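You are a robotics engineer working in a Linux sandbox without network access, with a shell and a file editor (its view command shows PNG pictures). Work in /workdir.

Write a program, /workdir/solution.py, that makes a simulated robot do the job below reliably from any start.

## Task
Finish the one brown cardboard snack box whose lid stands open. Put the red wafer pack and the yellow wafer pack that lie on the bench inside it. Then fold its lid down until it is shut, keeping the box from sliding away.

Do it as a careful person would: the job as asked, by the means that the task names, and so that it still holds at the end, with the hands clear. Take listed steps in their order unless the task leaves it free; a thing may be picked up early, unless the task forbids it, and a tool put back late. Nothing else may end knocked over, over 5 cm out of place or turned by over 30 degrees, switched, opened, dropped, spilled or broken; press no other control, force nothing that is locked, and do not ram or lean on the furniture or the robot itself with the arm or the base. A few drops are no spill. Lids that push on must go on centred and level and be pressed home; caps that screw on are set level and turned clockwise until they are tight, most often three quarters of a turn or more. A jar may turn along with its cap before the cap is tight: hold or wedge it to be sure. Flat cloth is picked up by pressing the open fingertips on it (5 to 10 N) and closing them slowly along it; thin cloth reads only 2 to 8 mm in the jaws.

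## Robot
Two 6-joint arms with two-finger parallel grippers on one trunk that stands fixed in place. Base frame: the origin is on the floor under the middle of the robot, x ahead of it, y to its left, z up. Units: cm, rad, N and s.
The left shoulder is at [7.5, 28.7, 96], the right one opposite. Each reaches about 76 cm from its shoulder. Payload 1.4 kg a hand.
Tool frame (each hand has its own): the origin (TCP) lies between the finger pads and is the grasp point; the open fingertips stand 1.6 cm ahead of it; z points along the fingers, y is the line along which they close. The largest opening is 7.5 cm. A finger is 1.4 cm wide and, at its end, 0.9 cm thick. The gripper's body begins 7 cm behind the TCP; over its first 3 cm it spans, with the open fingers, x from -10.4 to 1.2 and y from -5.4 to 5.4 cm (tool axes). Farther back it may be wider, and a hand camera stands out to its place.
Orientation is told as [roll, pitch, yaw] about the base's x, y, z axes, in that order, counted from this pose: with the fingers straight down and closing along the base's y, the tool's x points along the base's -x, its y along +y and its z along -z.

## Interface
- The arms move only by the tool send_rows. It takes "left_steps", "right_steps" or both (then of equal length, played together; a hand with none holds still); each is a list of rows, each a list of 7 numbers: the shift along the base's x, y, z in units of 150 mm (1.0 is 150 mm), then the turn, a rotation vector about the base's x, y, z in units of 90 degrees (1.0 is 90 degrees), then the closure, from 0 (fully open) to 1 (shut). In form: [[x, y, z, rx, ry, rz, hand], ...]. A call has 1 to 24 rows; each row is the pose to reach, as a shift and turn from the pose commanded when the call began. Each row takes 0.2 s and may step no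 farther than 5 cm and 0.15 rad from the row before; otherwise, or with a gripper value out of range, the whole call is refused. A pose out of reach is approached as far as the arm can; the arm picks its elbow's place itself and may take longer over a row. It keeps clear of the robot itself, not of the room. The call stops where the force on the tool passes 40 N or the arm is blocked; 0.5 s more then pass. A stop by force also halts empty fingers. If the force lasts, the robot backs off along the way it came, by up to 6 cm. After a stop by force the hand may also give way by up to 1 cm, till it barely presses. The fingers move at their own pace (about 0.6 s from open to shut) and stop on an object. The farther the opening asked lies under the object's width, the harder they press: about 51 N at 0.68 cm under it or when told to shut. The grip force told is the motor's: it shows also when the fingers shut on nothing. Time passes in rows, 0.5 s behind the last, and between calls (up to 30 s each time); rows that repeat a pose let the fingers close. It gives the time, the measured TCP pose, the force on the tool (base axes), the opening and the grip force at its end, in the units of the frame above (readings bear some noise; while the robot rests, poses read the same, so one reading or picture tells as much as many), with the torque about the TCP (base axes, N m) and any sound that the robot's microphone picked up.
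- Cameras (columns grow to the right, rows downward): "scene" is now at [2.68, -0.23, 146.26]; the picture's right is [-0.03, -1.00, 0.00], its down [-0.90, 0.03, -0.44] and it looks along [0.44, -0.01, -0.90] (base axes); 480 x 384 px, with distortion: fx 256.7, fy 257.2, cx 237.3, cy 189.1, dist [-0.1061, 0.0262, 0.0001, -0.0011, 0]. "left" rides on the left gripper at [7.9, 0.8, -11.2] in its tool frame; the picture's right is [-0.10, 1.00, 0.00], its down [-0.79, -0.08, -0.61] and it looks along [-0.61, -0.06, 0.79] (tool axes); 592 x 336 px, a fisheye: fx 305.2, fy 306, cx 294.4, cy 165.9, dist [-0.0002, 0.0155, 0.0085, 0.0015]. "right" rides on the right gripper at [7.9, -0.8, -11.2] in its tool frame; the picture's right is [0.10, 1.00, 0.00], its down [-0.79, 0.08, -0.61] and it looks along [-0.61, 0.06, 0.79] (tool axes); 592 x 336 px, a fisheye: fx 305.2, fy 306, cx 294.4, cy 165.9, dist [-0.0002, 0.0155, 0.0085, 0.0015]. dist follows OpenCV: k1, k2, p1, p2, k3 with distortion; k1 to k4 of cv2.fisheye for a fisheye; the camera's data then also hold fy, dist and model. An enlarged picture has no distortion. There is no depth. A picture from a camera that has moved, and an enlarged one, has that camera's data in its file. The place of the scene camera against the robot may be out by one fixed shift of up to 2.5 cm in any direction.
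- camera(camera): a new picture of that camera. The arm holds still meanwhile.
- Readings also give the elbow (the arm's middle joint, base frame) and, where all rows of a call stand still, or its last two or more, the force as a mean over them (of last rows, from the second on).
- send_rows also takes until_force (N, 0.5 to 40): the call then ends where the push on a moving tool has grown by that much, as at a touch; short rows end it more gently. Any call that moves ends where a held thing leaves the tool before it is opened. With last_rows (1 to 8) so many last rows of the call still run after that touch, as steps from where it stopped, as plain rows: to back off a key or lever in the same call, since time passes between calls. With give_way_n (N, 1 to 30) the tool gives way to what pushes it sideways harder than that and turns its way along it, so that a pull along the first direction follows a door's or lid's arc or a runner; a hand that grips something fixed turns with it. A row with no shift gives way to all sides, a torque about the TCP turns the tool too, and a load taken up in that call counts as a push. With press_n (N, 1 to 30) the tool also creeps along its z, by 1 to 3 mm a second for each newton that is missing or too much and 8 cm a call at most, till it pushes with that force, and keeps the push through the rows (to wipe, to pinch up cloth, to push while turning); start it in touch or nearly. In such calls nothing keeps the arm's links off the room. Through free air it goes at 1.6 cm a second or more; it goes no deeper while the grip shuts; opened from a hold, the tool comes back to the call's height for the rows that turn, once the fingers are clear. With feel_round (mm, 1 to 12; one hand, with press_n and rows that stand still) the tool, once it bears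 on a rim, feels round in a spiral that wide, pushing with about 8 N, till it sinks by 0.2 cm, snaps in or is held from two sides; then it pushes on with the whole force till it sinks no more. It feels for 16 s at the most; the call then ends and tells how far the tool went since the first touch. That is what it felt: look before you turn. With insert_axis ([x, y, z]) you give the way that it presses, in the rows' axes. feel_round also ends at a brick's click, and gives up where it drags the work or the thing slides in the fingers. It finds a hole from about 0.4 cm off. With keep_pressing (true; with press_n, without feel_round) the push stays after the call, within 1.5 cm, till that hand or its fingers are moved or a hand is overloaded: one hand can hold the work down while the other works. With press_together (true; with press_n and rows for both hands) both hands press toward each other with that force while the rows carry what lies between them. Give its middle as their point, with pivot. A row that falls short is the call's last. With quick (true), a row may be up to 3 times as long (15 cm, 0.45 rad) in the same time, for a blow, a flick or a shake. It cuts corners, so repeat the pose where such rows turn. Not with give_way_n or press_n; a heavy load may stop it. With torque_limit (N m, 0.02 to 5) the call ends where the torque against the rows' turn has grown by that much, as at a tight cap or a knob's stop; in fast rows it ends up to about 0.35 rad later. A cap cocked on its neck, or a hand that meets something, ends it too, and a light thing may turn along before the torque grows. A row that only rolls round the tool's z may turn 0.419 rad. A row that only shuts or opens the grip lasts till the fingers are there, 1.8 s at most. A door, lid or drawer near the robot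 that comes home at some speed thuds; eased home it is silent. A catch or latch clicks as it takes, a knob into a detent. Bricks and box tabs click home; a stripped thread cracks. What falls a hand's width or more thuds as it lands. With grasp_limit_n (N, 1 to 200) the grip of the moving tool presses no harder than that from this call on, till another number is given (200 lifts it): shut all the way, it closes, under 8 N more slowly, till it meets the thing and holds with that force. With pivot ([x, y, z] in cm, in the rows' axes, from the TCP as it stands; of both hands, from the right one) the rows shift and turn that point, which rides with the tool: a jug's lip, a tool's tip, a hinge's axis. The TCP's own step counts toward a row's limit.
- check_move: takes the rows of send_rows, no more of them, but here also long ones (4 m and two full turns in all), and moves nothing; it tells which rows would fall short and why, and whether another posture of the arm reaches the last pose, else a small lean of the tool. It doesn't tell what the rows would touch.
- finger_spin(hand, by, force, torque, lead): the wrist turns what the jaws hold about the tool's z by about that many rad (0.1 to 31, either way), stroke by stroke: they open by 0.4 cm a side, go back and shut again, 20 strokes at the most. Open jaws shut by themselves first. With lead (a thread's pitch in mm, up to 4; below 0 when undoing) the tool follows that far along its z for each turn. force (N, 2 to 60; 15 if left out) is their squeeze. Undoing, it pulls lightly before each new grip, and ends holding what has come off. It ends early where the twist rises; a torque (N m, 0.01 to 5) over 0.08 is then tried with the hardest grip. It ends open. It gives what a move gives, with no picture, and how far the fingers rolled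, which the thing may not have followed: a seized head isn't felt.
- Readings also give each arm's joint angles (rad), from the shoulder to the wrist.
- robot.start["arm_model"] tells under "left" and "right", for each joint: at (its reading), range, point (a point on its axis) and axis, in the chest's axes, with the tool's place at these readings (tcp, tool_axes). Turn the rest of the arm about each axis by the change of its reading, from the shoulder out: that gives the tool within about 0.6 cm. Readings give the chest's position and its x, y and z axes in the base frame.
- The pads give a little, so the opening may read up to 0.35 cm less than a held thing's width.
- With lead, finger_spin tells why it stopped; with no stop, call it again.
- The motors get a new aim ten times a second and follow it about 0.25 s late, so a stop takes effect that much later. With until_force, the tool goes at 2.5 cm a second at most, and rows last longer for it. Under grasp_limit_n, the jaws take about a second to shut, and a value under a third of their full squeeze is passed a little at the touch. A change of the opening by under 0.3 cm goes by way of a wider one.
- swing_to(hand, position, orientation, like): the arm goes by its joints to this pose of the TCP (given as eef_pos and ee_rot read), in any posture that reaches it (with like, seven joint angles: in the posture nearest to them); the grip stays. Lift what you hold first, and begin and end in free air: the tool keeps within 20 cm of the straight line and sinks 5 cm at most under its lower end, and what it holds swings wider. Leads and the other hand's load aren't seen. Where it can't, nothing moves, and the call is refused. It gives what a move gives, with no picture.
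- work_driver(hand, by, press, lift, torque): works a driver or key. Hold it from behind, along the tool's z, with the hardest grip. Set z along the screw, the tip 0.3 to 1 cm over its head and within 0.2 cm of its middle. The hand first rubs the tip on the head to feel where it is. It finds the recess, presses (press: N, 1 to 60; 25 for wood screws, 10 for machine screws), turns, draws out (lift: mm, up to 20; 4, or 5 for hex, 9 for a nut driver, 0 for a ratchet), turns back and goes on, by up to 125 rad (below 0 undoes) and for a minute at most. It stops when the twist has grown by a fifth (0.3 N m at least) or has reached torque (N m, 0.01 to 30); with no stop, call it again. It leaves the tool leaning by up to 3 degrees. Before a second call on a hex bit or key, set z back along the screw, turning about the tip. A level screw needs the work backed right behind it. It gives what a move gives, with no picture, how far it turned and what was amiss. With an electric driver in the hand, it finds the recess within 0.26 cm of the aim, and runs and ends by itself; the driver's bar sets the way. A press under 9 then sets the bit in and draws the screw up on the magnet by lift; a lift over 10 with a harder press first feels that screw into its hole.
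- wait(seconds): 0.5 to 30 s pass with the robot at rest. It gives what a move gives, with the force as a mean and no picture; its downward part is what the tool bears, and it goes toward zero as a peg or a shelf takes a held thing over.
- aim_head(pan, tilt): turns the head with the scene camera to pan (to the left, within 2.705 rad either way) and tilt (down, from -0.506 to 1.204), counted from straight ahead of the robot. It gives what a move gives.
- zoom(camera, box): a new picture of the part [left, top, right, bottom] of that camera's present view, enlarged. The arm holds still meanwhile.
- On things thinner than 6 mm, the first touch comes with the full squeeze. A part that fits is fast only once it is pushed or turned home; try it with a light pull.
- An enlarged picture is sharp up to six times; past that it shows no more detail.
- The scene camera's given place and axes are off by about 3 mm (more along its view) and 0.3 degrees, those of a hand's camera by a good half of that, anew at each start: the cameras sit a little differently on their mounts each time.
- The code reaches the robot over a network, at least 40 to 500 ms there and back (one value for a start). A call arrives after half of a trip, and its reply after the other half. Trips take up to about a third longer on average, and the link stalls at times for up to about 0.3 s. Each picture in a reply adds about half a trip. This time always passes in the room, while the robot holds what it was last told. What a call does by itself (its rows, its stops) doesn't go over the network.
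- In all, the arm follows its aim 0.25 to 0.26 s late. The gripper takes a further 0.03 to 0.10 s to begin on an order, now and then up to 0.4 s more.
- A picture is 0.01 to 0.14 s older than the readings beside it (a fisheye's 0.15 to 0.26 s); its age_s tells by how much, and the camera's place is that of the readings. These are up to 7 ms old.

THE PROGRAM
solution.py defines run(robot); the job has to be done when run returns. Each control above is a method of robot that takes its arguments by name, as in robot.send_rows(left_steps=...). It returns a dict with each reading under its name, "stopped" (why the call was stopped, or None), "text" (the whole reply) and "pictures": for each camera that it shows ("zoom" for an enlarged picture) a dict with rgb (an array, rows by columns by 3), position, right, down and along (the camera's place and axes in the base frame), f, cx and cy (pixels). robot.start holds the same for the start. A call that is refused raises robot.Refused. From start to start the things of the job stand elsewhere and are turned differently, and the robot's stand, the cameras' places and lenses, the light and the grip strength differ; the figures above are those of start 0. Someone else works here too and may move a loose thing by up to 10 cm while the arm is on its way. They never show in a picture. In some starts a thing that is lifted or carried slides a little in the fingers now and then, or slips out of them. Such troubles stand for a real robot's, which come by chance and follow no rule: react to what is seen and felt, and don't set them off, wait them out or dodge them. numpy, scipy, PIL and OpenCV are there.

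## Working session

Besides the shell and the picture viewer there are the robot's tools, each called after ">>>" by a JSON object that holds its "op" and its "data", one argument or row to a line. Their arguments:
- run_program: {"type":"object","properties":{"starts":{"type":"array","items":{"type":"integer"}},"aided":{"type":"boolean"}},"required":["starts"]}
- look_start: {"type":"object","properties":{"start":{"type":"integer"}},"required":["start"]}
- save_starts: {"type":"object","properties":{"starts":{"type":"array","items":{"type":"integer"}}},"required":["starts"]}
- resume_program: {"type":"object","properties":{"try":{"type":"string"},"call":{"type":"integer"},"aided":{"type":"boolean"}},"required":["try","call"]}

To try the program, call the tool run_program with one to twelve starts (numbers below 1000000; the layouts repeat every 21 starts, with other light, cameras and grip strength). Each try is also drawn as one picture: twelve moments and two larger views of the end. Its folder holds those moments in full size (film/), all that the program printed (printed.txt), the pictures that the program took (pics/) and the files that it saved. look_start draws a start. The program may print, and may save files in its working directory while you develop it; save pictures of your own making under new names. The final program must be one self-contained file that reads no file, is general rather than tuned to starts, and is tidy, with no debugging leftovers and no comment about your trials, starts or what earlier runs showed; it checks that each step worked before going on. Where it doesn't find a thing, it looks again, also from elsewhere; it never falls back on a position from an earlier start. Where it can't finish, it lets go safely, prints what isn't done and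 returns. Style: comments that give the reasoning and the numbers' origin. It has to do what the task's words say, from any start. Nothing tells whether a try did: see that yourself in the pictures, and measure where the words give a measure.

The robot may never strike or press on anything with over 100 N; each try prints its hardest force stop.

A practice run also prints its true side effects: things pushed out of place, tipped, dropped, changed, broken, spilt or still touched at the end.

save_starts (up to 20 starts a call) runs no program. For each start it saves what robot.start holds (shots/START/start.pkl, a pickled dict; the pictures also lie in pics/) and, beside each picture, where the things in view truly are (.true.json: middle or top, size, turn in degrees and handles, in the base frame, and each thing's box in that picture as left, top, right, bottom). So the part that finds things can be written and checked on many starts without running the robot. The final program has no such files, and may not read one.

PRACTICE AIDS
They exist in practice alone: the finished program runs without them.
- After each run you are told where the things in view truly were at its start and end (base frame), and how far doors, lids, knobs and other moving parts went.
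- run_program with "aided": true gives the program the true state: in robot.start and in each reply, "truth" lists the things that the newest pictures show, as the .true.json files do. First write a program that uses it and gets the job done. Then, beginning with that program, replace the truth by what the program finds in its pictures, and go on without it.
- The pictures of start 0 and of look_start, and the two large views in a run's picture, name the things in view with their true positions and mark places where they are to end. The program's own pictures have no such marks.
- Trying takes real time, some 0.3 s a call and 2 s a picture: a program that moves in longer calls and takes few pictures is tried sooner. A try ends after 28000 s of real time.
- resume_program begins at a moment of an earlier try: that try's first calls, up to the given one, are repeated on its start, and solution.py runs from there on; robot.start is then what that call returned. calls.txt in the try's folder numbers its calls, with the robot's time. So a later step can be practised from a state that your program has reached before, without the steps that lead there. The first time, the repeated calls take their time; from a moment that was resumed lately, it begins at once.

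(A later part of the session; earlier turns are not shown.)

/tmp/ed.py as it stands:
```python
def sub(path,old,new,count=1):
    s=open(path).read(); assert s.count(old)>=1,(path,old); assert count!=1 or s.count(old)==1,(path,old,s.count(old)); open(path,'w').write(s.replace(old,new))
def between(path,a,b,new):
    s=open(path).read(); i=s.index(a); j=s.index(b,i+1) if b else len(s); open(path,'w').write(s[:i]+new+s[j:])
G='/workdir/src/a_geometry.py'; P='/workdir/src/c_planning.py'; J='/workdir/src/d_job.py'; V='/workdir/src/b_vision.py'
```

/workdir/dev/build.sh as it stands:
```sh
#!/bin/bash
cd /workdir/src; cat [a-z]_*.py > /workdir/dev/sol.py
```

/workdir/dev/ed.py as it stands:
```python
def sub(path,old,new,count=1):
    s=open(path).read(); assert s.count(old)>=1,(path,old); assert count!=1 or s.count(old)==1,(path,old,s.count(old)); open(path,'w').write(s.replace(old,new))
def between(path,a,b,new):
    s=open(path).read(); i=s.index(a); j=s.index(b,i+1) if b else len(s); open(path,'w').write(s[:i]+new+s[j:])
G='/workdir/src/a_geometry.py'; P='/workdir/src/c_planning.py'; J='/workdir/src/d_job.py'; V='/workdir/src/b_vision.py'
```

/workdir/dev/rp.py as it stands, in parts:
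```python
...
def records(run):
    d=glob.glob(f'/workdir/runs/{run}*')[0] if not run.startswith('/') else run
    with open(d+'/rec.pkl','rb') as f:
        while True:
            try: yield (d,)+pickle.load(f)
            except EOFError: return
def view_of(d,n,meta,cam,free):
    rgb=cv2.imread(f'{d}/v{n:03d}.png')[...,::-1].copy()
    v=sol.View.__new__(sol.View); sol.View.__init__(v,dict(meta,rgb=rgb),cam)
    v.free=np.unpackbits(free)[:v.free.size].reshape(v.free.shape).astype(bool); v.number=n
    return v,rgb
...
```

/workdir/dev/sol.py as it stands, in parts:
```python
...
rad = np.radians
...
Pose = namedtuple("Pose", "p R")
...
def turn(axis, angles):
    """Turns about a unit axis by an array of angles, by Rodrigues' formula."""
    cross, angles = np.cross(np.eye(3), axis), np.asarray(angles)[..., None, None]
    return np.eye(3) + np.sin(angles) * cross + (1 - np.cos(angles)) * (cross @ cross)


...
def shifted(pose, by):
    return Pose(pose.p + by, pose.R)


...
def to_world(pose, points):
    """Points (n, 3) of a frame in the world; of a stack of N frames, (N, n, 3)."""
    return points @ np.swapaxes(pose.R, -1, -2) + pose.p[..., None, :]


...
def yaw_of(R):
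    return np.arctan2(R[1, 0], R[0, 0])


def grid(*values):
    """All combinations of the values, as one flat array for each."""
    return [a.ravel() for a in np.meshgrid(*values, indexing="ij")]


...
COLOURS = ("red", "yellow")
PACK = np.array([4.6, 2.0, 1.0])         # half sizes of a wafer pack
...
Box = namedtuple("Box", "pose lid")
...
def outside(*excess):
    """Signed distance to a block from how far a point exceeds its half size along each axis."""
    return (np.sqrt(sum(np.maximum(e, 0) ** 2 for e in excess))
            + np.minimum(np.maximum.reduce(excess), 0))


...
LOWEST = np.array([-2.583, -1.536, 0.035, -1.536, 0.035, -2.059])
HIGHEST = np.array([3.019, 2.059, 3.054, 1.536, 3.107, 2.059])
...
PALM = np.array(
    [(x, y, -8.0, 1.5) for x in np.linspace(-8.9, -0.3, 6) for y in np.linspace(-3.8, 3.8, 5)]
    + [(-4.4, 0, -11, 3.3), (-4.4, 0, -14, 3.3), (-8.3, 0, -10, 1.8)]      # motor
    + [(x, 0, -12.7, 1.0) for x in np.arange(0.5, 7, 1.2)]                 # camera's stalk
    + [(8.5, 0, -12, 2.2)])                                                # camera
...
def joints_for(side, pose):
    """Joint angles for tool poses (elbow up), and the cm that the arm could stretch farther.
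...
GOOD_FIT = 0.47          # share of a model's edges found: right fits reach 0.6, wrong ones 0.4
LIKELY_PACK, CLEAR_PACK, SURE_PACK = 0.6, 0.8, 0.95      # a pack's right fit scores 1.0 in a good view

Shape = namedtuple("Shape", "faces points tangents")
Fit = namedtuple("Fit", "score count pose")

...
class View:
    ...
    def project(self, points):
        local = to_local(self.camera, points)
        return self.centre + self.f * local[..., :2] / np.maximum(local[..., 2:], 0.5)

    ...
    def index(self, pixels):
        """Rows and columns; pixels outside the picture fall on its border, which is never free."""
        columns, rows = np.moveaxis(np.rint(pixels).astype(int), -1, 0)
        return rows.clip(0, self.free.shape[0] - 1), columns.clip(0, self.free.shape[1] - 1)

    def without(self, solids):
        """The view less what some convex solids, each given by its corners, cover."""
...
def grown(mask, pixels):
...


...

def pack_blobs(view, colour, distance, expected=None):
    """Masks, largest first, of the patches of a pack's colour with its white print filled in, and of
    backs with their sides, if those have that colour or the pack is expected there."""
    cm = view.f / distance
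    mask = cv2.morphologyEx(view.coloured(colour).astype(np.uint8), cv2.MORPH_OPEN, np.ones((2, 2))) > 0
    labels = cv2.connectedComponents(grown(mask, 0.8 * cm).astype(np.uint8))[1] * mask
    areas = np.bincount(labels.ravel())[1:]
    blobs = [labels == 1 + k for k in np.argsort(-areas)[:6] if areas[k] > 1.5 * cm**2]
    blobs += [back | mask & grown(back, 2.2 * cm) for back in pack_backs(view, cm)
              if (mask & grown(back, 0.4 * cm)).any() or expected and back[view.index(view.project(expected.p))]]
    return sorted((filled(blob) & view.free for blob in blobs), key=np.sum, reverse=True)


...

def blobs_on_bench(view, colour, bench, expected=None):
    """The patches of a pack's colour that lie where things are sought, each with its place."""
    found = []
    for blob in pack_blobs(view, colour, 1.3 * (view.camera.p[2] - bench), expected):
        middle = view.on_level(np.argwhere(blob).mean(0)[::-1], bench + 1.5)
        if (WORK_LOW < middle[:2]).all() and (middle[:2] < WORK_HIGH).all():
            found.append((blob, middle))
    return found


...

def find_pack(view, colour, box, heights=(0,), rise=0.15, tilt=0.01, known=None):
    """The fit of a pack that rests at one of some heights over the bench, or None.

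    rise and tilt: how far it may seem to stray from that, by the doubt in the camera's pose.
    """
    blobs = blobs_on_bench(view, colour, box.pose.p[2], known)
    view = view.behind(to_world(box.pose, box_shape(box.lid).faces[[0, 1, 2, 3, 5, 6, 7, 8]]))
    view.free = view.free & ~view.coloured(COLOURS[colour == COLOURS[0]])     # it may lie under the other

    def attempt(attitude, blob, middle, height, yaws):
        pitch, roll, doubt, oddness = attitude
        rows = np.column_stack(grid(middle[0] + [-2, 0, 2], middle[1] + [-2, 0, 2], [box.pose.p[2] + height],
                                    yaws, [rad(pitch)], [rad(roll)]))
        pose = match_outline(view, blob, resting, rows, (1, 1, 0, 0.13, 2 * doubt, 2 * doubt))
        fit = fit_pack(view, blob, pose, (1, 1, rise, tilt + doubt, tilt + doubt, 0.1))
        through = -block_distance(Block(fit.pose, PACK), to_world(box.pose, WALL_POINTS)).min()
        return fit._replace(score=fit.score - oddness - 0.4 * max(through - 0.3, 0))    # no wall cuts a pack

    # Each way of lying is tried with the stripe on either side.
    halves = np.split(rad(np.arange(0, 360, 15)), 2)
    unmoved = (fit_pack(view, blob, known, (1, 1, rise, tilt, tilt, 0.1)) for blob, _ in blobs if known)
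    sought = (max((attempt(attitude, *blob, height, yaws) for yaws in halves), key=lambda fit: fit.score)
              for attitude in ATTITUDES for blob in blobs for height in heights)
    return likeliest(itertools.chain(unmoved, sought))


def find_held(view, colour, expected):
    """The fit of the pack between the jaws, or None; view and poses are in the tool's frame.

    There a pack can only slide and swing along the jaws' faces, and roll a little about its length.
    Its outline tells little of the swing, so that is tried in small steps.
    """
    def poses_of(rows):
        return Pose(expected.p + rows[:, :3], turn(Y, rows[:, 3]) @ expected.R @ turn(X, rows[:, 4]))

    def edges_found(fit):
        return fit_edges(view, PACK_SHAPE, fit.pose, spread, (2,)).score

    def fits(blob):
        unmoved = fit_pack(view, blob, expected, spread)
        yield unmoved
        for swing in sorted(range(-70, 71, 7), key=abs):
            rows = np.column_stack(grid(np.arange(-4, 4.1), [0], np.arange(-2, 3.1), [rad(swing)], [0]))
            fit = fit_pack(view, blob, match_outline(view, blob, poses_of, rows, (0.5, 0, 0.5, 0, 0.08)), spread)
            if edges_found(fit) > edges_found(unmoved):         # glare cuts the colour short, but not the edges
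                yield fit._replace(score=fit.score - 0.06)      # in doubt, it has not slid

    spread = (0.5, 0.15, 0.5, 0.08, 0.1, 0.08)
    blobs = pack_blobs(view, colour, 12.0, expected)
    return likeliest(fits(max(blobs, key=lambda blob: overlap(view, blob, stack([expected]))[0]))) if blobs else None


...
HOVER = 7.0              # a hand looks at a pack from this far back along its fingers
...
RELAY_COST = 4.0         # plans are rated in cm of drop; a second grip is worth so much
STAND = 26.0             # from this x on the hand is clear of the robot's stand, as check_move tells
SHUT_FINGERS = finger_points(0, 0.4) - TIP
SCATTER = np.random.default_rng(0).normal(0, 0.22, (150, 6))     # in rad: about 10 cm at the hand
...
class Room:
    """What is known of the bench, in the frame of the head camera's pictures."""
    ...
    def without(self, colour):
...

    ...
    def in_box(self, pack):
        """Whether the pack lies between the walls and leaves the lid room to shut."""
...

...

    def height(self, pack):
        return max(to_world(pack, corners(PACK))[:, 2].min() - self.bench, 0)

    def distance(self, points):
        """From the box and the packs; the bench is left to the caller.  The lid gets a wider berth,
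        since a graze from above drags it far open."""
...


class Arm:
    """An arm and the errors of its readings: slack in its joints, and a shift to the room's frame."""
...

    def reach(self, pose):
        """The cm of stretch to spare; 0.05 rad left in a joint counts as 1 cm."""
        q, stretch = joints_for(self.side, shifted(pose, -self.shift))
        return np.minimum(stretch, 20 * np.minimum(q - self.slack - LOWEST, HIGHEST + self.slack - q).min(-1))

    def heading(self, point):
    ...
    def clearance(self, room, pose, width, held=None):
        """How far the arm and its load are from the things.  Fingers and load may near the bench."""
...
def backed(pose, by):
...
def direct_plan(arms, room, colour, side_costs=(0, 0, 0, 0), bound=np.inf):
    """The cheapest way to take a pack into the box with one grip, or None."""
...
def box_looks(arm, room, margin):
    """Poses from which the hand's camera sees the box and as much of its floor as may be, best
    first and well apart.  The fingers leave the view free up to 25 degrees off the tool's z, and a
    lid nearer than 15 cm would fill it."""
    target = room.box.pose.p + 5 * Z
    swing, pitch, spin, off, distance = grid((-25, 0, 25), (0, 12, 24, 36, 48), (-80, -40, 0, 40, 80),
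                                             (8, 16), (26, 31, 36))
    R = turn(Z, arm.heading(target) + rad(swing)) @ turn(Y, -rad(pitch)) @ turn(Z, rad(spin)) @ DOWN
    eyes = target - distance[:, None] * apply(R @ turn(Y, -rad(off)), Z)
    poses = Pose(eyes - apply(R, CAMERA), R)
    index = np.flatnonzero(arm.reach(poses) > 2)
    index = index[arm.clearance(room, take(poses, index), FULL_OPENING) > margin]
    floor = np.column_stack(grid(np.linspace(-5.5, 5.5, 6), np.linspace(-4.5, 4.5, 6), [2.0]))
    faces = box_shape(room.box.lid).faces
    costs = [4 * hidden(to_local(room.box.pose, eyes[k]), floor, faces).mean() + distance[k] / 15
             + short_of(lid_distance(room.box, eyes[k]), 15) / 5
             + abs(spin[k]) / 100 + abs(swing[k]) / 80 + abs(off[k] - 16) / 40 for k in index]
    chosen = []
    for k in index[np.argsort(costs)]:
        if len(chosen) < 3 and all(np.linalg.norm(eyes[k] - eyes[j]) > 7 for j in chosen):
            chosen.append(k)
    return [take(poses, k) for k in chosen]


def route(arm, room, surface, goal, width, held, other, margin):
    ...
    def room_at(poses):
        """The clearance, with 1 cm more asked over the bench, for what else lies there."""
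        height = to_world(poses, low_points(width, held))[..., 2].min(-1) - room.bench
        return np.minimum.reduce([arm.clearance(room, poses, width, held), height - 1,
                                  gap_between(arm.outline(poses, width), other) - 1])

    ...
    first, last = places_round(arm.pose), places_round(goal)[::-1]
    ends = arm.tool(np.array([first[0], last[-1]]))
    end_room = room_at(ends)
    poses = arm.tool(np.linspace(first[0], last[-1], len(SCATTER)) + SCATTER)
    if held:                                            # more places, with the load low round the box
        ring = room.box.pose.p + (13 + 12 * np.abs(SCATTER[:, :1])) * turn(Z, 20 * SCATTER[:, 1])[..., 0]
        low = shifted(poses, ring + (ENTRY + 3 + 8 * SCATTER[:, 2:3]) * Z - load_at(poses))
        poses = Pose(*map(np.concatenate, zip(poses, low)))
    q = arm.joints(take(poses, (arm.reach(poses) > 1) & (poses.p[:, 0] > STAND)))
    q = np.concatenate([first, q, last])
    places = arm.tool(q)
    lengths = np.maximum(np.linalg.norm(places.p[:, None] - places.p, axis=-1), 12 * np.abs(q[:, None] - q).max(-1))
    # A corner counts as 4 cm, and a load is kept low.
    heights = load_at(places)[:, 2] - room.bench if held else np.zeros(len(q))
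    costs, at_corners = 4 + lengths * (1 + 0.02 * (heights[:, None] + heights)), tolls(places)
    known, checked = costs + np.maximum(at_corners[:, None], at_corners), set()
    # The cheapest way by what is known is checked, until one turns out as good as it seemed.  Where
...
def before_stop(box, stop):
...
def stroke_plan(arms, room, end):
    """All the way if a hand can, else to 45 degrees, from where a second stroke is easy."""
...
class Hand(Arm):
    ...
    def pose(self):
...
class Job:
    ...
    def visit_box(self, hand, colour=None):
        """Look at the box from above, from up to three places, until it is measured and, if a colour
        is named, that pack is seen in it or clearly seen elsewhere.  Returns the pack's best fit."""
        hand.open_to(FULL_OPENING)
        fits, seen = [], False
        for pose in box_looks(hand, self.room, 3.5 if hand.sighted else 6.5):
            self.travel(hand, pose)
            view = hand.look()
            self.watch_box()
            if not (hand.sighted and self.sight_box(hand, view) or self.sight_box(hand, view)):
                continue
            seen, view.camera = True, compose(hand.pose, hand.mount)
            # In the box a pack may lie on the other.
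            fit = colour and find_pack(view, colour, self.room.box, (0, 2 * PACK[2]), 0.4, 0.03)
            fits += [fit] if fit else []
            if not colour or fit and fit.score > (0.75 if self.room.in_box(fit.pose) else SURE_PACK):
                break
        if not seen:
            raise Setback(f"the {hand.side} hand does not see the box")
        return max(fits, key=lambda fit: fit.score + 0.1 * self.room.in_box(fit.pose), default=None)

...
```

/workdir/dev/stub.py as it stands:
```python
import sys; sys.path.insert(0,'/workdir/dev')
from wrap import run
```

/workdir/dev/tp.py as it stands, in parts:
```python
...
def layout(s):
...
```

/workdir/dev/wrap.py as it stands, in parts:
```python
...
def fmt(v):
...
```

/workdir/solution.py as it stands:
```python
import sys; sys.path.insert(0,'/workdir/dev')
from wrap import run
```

```bash
cd /workdir/dev; export OMP_NUM_THREADS=1 OPENBLAS_NUM_THREADS=1; cat > /tmp/e.py <<'E'
from ed import *
# --- backs, and the scale of blobs
sub(V,'''def pack_blobs(view, colour, distance, expected=None):
    """Masks, largest first, of the patches of a pack's colour with its white print filled in, and of
    backs with their sides, if those have that colour or the pack is expected there."""''',
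'''def pack_blobs(view, colour, distance, places=NOWHERE):
    """Masks, largest first, of the patches of a pack's colour with its white print filled in, and of
    backs with their sides, if those have that colour or cover a place where the pack is expected."""''')
sub(V,'''              if (mask & grown(back, 0.4 * cm)).any() or expected and back[view.index(view.project(expected.p))]]''',
'''              if (mask & grown(back, 0.4 * cm)).any() or back[view.index(view.project(places))].any()]''')
sub(V,'''def blobs_on_bench(view, colour, bench, expected=None):''','''def blobs_on_bench(view, colour, bench, places=NOWHERE):''')
sub(V,'''pack_blobs(view, colour, 1.3 * (view.camera.p[2] - bench), expected):''','''pack_blobs(view, colour, max(1.3 * (view.camera.p[2] - bench), AT_HAND), places):''')
sub(V,'''def find_pack(view, colour, box, heights=(0,), rise=0.15, tilt=0.01, known=None):
    """The fit of a pack that rests at one of some heights over the bench, or None.

    rise and tilt: how far it may seem to stray from that, by the doubt in the camera's pose.
    """
    blobs = blobs_on_bench(view, colour, box.pose.p[2], known)''',
'''def find_pack(view, colour, box, heights=(0,), rise=0.15, tilt=0.01, known=None, places=NOWHERE):
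    """The fit of a pack that rests at one of some heights over the bench, or None.

    rise and tilt: how far it may seem to stray from that, by the doubt in the camera's pose.
    known: its last pose; places: other points where a pack that shows no colour is taken for this one.
    """
    blobs = blobs_on_bench(view, colour, box.pose.p[2], known.p if known else places)''')
sub(V,'''    blobs = pack_blobs(view, colour, 12.0, expected)''','''    blobs = pack_blobs(view, colour, AT_HAND, expected.p)''')
sub(V,'''            if edges_found(fit) > edges_found(unmoved):         # glare cuts the colour short, but not the edges
                yield fit._replace(score=fit.score - 0.06)      # in doubt, it has not slid''',
'''            # Glare or a pale back cut the colour short, so a slide must fit well and have the edges for it.
            if fit.score > 0.9 and edges_found(fit) > edges_found(unmoved):
                yield fit._replace(score=fit.score - 0.06)      # in doubt, it has not slid''')
sub(V,'''LIKELY_PACK, CLEAR_PACK, SURE_PACK = 0.6, 0.8, 0.95      # a pack's right fit scores 1.0 in a good view
''','''LIKELY_PACK, CLEAR_PACK, SURE_PACK = 0.6, 0.8, 0.95      # a pack's right fit scores 1.0 in a good view
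AT_HAND = 12.0           # from a hand's camera to what is between its fingers
NOWHERE = np.zeros((0, 3))
''')
sub(P,'''    def height(self, pack):''','''    def free_floor(self):
        points = to_world(self.box.pose, FLOOR_POINTS)
        return points[self.distance(points) > 0.5]

    def height(self, pack):''')
sub(P,'''    floor = np.column_stack(grid(np.linspace(-5.5, 5.5, 6), np.linspace(-4.5, 4.5, 6), [2.0]))
''','')
sub(P,'''eyes[k]), floor, faces)''','''eyes[k]), FLOOR_POINTS, faces)''')
sub(P,'''SHUT_FINGERS = finger_points''','''FLOOR_POINTS = np.column_stack(grid(np.linspace(-5.5, 5.5, 6), np.linspace(-4.5, 4.5, 6), [2 * PACK[2]]))
SHUT_FINGERS = finger_points''')
sub(J,'''            fit = colour and find_pack(view, colour, self.room.box, (0, 2 * PACK[2]), 0.4, 0.03)''',
'''            fit = colour and find_pack(view, colour, self.room.box, (0, 2 * PACK[2]), 0.4, 0.03,
                                       places=self.room.without(colour).free_floor())''')
# --- the stand
sub(P,'''STAND = 26.0             # from this x on the hand is clear of the robot's stand, as check_move tells
''','''# From what check_move refuses: the front and the top of the robot's stand, with 1 cm to spare, and the
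# x from which a hand is clear of the trunk and its own shoulder.
STAND_X, STAND_Z, TRUNK_X = 19.5, 86.0, 26.0
''')
sub(P,'''(poses.p[:, 0] > STAND)''','''(poses.p[:, 0] > TRUNK_X)''')
sub(P,'''    def reach(self, pose):
        """The cm of stretch to spare; 0.05 rad left in a joint counts as 1 cm."""
        q, stretch = joints_for(self.side, shifted(pose, -self.shift))
        return np.minimum(stretch, 20 * np.minimum(q - self.slack - LOWEST, HIGHEST + self.slack - q).min(-1))
''','''    def off_stand(self, pose):
        x, _, z = np.moveaxis(to_world(shifted(pose, -self.shift), PALM[:, :3]), -1, 0)
        return (outside(x - STAND_X, z - STAND_Z) - PALM[:, 3]).min(-1)

    def reach(self, pose):
        """The cm to spare in the arm's stretch and before the stand; 0.05 rad left in a joint count as 1 cm."""
        q, stretch = joints_for(self.side, shifted(pose, -self.shift))
        left = np.minimum(q - self.slack - LOWEST, HIGHEST + self.slack - q).min(-1)
        return np.minimum.reduce([stretch, self.off_stand(pose), 20 * left])
''')
sub(P,'''        return np.minimum.reduce([arm.clearance(room, poses, width, held), height - 1,
''','''        return np.minimum.reduce([arm.clearance(room, poses, width, held), height - 1, arm.off_stand(poses) + 2,
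''')
E
PYTHONPATH=. python3 /tmp/e.py; bash build.sh; cat rp.py | head -30; cat tp.py | head -40
```

```text
"""replay recorded vision calls: rp.py run [view numbers] -> /tmp/m.png"""
import sys,pickle,glob,time
import numpy as np, cv2, sol
from sol import *
import wrap; from wrap import fmt; wrap.log=lambda *a:None; wrap.RECORD=False
def records(run):
    d=glob.glob(f'/workdir/runs/{run}*')[0] if not run.startswith('/') else run
    with open(d+'/rec.pkl','rb') as f:
        while True:
            try: yield (d,)+pickle.load(f)
            except EOFError: return
def view_of(d,n,meta,cam,free):
    rgb=cv2.imread(f'{d}/v{n:03d}.png')[...,::-1].copy()
    v=sol.View.__new__(sol.View); sol.View.__init__(v,dict(meta,rgb=rgb),cam)
    v.free=np.unpackbits(free)[:v.free.size].reshape(v.free.shape).astype(bool); v.number=n
    return v,rgb
def draw(img,v,shape,pose,col):
    _,px,_=v.edges_in_sight(shape,pose)
    for p in px: cv2.circle(img,tuple(np.rint(p*8).astype(int)),8,col,-1,cv2.LINE_AA,3)
def sheet(ims,cols=3,path='/tmp/m.png',size=480):
    ims=[cv2.resize(i,None,fx=size/i.shape[1],fy=size/i.shape[1],interpolation=cv2.INTER_AREA) for i in ims]
    H=max(i.shape[0] for i in ims); cols=min(cols,len(ims)); o=np.zeros((H*((len(ims)+cols-1)//cols),size*cols,3),np.uint8)
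    for k,i in enumerate(ims): o[k//cols*H:k//cols*H+i.shape[0],k%cols*size:(k%cols+1)*size]=i
    cv2.imwrite(path,o[...,::-1])
def replay(run,nums,only=None):
    ims=[]
    for d,name,n,meta,cam,free,a,r,T in records(run):
        if n not in nums or name=='measure_lid' or (only and name!=only): continue
        v,rgb=view_of(d,n,meta,cam,free); t=time.time()
        new=getattr(sol,name)(v,*a); print(run,n,name,'old',fmt(r),'new',fmt(new),f'{time.time()-t:.1f}s')
from sol import *
import json,time,sys
np.set_printoptions(precision=1,suppress=True,linewidth=200)
def layout(s):
    th=json.load(open(f'../shots/{s}/pics/000_scene.true.json'))['things']
    b=[t for t in th if t['name']=='snack box' and 'top' in t][0]
    ps=sorted([t for t in th if t['name']=='wafer pack'],key=lambda t:t['centre'][1])
    box=Box(Pose(np.array(b['top'])-[0,0,.1],turn(Z,rad(b['yaw']))),LID_OPEN)
    return Room(box,{c:Pose(np.array(t['centre']),turn(Z,rad(t['yaw']))) for c,t in zip(('red','yellow'),ps)})
def describe(room,colour,plan,sc=(0,0,0,0)):
    if plan is None: return 'None',None
    held=gripped(seat_after(plan.grasp.pose,room.packs[colour]))
    rel=release_in_box(plan.grasp.arm,room.without(colour),held,sc)
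    P=compose(rel.pose,held.pose); g=lying(room.packs[colour]).pose.R.T@plan.grasp.pose.R
    x,y,yaw=rel.landing
    land=compose(room.box.pose,Pose(np.array([x,y,1.1]),turn(Z,yaw)))
    return f"{plan.grasp.arm.side[0]} c{plan.cost:.1f} rel{rel.cost:.1f} p{np.degrees(np.arcsin(abs(g[0,2]))):.0f} r{np.degrees(np.arcsin(abs(g[2,1]))):.0f} land({x},{y},{np.degrees(yaw):.0f}) drop{P.p[2]-72.1:.1f} tilt{np.degrees(np.arcsin(np.abs(P.R[2,:2])))}",land
if __name__=='__main__':
  arms=[Arm('left'),Arm('right')]
  for s in (map(int,sys.argv[1:]) if sys.argv[1:] else range(21)):
    room=layout(s); t=time.time()
    sc=costs_of_sides(arms,room,'red'); p=direct_plan(arms,room,'red',sc); d,land=describe(room,'red',p,sc); t1=time.time()-t
    d2=''
    if land is not None:
        r2=room.having('red',land); d2=describe(r2,'yellow',direct_plan(arms,r2,'yellow'))[0]
    print(s,d,'|',d2,f'{t1:.1f} {time.time()-t:.1f}',flush=True)
```

```bash
cd /workdir/dev; export OMP_NUM_THREADS=1 OPENBLAS_NUM_THREADS=1; cat > t47.py <<'E'
from rp import *
ims=[]
for d,name,n,meta,cam,free,a,r,T in records('039_start54'):
    if name!='find_pack' or n not in (52,68,123,157,160,164,180,183,186): continue
    v,rgb=view_of(d,n,meta,cam,free); t=time.time(); k={}
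    if n>150:
        room=Room(a[1],{'yellow':Pose(np.array([63.2,-2,72.8]),turn(Z,rad(-175)))}); k=dict(places=room.free_floor())
    new=sol.find_pack(v,*a,**k); print(n,fmt(new),round(time.time()-t,1), n>150 and new and room.in_box(new.pose))
for d,name,n,meta,cam,free,a,r,T in records('039_start44'):
    if name=='find_held' and n in(104,106):
        v,rgb=view_of(d,n,meta,cam,free); 
        if n==104: e=a[1]
        print(n,fmt(sol.find_held(v,a[0],e)))
E
python3 t47.py; cat t40.py | head -30
```

```text
52 Fit(0.94 n141 P([ 61.6 -13.6  72.5] z[-0.02  0.02  1.  ] y49)) 10.5 False
68 Fit(0.95 n141 P([ 61.6 -13.7  72.5] z[-0.02  0.02  1.  ] y-131)) 10.7 False
123 Fit(0.95 n141 P([ 61.6 -13.7  72.5] z[-0.   -0.01  1.  ] y-131)) 13.7 False
157 Fit(0.95 n95 P([61.9  2.8 75. ] z[-0.01  0.01  1.  ] y-175)) 1.7 True
160 Fit(0.77 n154 P([62.3  2.4 75.9] z[0.31 0.02 0.95] y-174)) 10.8 False
164 Fit(0.92 n158 P([62.7  2.4 74.8] z[0. 0. 1.] y-174)) 23.4 True
180 Fit(0.88 n87 P([63.5  2.3 72.3] z[-0.05 -0.01  1.  ] y6)) 9.3 True
183 Fit(0.92 n118 P([63.7  2.6 73. ] z[0.01 0.   1.  ] y-174)) 12.0 True
186 Fit(0.90 n52 P([63.1  2.2 72.9] z[-0.03  0.01  1.  ] y-176)) 8.5 True
104 None
106 Fit(0.77 n112 P([ 0.3 -0.1  1.5] z[-0.46 -0.05 -0.89] y-180))
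from tp import *
import multiprocessing as mp
def one(s):
    arms=[Arm('left'),Arm('right')]; room=layout(s); out=f'{s} box {np.round(room.box.pose.p[:2])} yaw {np.degrees(yaw_of(room.box.pose.R)):.0f}:'
    for lid in (145,170):
        r=Room(Box(room.box.pose,rad(lid)),{}); t=time.time()
        for end in (0,45,100):
            p=closing_plan(arms,r,rad(end))
            if p: break
        out+=f'  {lid}: '+(f'end {end} cost {p.cost:.1f} {p.pusher.side} holder {bool(p.holder)}' if p else 'NONE')+f' {time.time()-t:.0f}s'
    return out
if __name__=='__main__':
    with mp.Pool(2) as pool: print('\n'.join(pool.map(one,range(21),1)))
```

```bash
cd /workdir/dev; export OMP_NUM_THREADS=1 OPENBLAS_NUM_THREADS=1; cat > t48.py <<'E'
from tp import *
import multiprocessing as mp
def one(s):
    arms=[Arm('left'),Arm('right')]; room=layout(s%21); t=time.time()
    if s>=21: room=Room(Box(Pose(np.array([42.2-(s-23),-13.1,71.]),turn(Z,rad(-117))),rad(120)),{})
    out=f'{s} box {np.round(room.box.pose.p[:2])} yaw {np.degrees(yaw_of(room.box.pose.R)):.0f}:'
    r=Room(room.box,{}); p=stroke_plan(arms,r,0)
    out+=(f' cost {p.cost:.1f} {p.pusher.side} holder {bool(p.holder)} end {np.degrees(p.angles[-1]):.0f} leave {np.degrees(p.angles[p.leave]):.0f}' if p else 'NONE')
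    if p and p.holder: out+=f' stand {p.holder.off_stand(before_stop(r.box,p.stop)):.1f}'
    if s<21:
        for c in COLOURS:
            q=direct_plan(arms,room,c); out+=f' | {c} {q.cost:.1f} {q.grasp.arm.side[0]} st {q.grasp.arm.off_stand(backed(q.grasp.pose,HOVER)):.0f}' if q else f' | {c} None'
    return out+f' {time.time()-t:.0f}s'
if __name__=='__main__':
    with mp.Pool(2) as pool: print('\n'.join(pool.map(one,list(range(21))+[23,25,27],1)))
E
python3 t48.py
```

```text
0 box [48. -6.] yaw 147: cost 1.2 right holder True end 0 leave 8 stand 20.8 | red 3.2 r st 19 | yellow 2.2 l st 18 41s
1 box [56.  6.] yaw -168: cost 1.0 right holder True end 0 leave 8 stand 19.9 | red 4.8 r st 16 | yellow 1.9 l st 26 22s
2 box [44. -8.] yaw -118: cost 1.4 right holder True end 0 leave 8 stand 2.0 | red 1.9 r st 12 | yellow 1.9 l st 30 26s
3 box [58. -4.] yaw -1: cost 1.1 left holder True end 0 leave 8 stand 23.4 | red 2.6 r st 27 | yellow 3.8 l st 25 26s
4 box [51. -7.] yaw -111: cost 2.6 right holder True end 0 leave 8 stand 6.7 | red 1.9 r st 11 | yellow 4.3 l st 26 20s
5 box [50.  4.] yaw -156: cost 1.0 right holder True end 0 leave 8 stand 9.1 | red 5.0 r st 35 | yellow 1.9 l st 26 36s
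6 box [53. -7.] yaw 27: cost 1.3 left holder True end 0 leave 8 stand 25.1 | red 2.1 r st 22 | yellow 4.2 l st 30 26s
7 box [43. -8.] yaw -171: cost 0.9 right holder True end 0 leave 8 stand 6.1 | red 2.7 r st 13 | yellow 1.9 l st 9 48s
8 box [51. -1.] yaw -15: cost 1.0 left holder True end 0 leave 8 stand 13.2 | red 1.9 r st 26 | yellow 3.2 l st 25 39s
9 box [61.  8.] yaw -143: cost 2.1 right holder True end 0 leave 8 stand 18.4 | red 7.0 r st 33 | yellow 3.2 l st 30 23s
10 box [56.  8.] yaw 158: cost 1.5 right holder True end 0 leave 8 stand 26.5 | red 9.4 l st 11 | yellow 2.2 l st 25 22s
11 box [60.  1.] yaw -8: cost 1.0 left holder True end 0 leave 8 stand 24.8 | red 3.2 r st 13 | yellow 3.8 l st 10 41s
12 box [64. -1.] yaw -175: cost 1.3 right holder True end 0 leave 8 stand 27.0 | red 5.4 r st 20 | yellow 5.2 l st 17 40s
13 box [52. -6.] yaw -123: cost 2.0 right holder True end 0 leave 8 stand 11.2 | red 1.9 r st 21 | yellow 1.9 l st 14 27s
14 box [53. -1.] yaw -64: cost 2.5 left holder True end 0 leave 8 stand 11.2 | red 1.9 r st 12 | yellow 4.8 l st 35 30s
15 box [47.  3.] yaw -99: cost 2.9 right holder True end 0 leave 8 stand 2.5 | red 3.7 r st 27 | yellow 1.9 l st 30 34s
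16 box [51.  4.] yaw 8: cost 1.1 left holder True end 0 leave 8 stand 19.1 | red 1.9 r st 20 | yellow 8.6 l st 30 25s
17 box [61. 10.] yaw -180: cost 1.4 right holder True end 0 leave 8 stand 26.0 | red None | yellow 2.8 l st 33 14s
18 box [59.  9.] yaw -90: cost 5.9 left holder True end 0 leave 8 stand 16.6 | red 4.5 r st 30 | yellow 1.9 l st 27 38s
19 box [52. -7.] yaw -118: cost 2.3 right holder True end 0 leave 8 stand 9.7 | red 3.3 r st 28 | yellow 1.9 l st 24 21s
20 box [51. -8.] yaw -128: cost 1.7 right holder True end 0 leave 8 stand 10.8 | red 1.9 r st 10 | yellow 1.9 l st 21 22s
23 box [ 42. -13.] yaw -117: cost 1.6 right holder True end 0 leave 17 stand 3.5 14s
25 box [ 40. -13.] yaw -117: cost 2.0 right holder True end 0 leave 17 stand 1.6 18s
27 box [ 38. -13.] yaw -117: cost 3.1 right holder True end 0 leave 43 stand 3.0 22s
```

```bash
cd /workdir/dev; python3 -c "
import json
L=[{'slip':0.53,'nth':2},{'slip':0.54,'nth':1},{'slip':0.7,'nth':1},{'slip':0.85,'nth':2},{'slip':0.4,'nth':1},{'slip':0.95,'nth':1},{'slip':0.62,'nth':2},{'slip':0.78,'nth':1},{'slip':0.3,'nth':2},{'slip':0.9,'nth':2},{'slip':0.66,'nth':1},{'slip':0.75,'nth':2}]
json.dump(L,open('scenarios.json','w'))"; cp stub.py ../solution.py; cat sm.py
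```

```text
"""summary of runs: sm.py 013"""
import sys,glob,re,os
for pat in sys.argv[1:]:
  for d in sorted(glob.glob(f'/workdir/runs/{pat}*'),key=lambda d:(d.split('_')[0],int(d.split('start')[1]))):
    if not os.path.exists(d+'/log.txt'): continue
    L=open(d+'/log.txt').read().split('\n'); out=[]
    for l in L:
        l=l.strip(); m=re.match(r'- (find_pack|find_held|fit_nearby) (v\d+).*-> (Fit\(([\d.-]+) n(\d+)|None)',l)
        if m:
            sc=float(m[4]) if m[4] else 0
            if sc<(0.47 if m[1]=='fit_nearby' else 0.85): out.append(f'{m[1][-4:]}:{m[2]}={sc}')
        elif l.startswith('!!'): out.append('STOP' if not l.startswith('!! None') else re.search(r'heard: ([^\']*)',l)[1])
        elif l.startswith('! '):
            t='!'+l.split(' ',2)[2]
            if not out or out[-1]!=t: out.append(t)
        elif l.startswith('> fetch'): out.append('F'+l.split()[3][0]+l.split()[2][0])
        elif l.startswith('> drag'): out.append('DRAG')
        elif l.startswith('> put_on_bench'): out.append('RELAY')
        elif l.startswith('> let_go'): out.append('R'+re.search(r'Rel\(([\d.]+)',l)[1])
        elif l.startswith('- closing_plan'): m=re.search(r'Closing\(([\d.]+) (\w).*leave (\d+)',l); out.append(f'C{m[1]}{m[2]}{m[3]}' if m else 'Cnone')
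        elif 'Traceback' in l: out.append('TRACEBACK')
        elif l.startswith('cpu'): out.append('t'+l.split()[-1])
    print(os.path.basename(d),' '.join(out))
```

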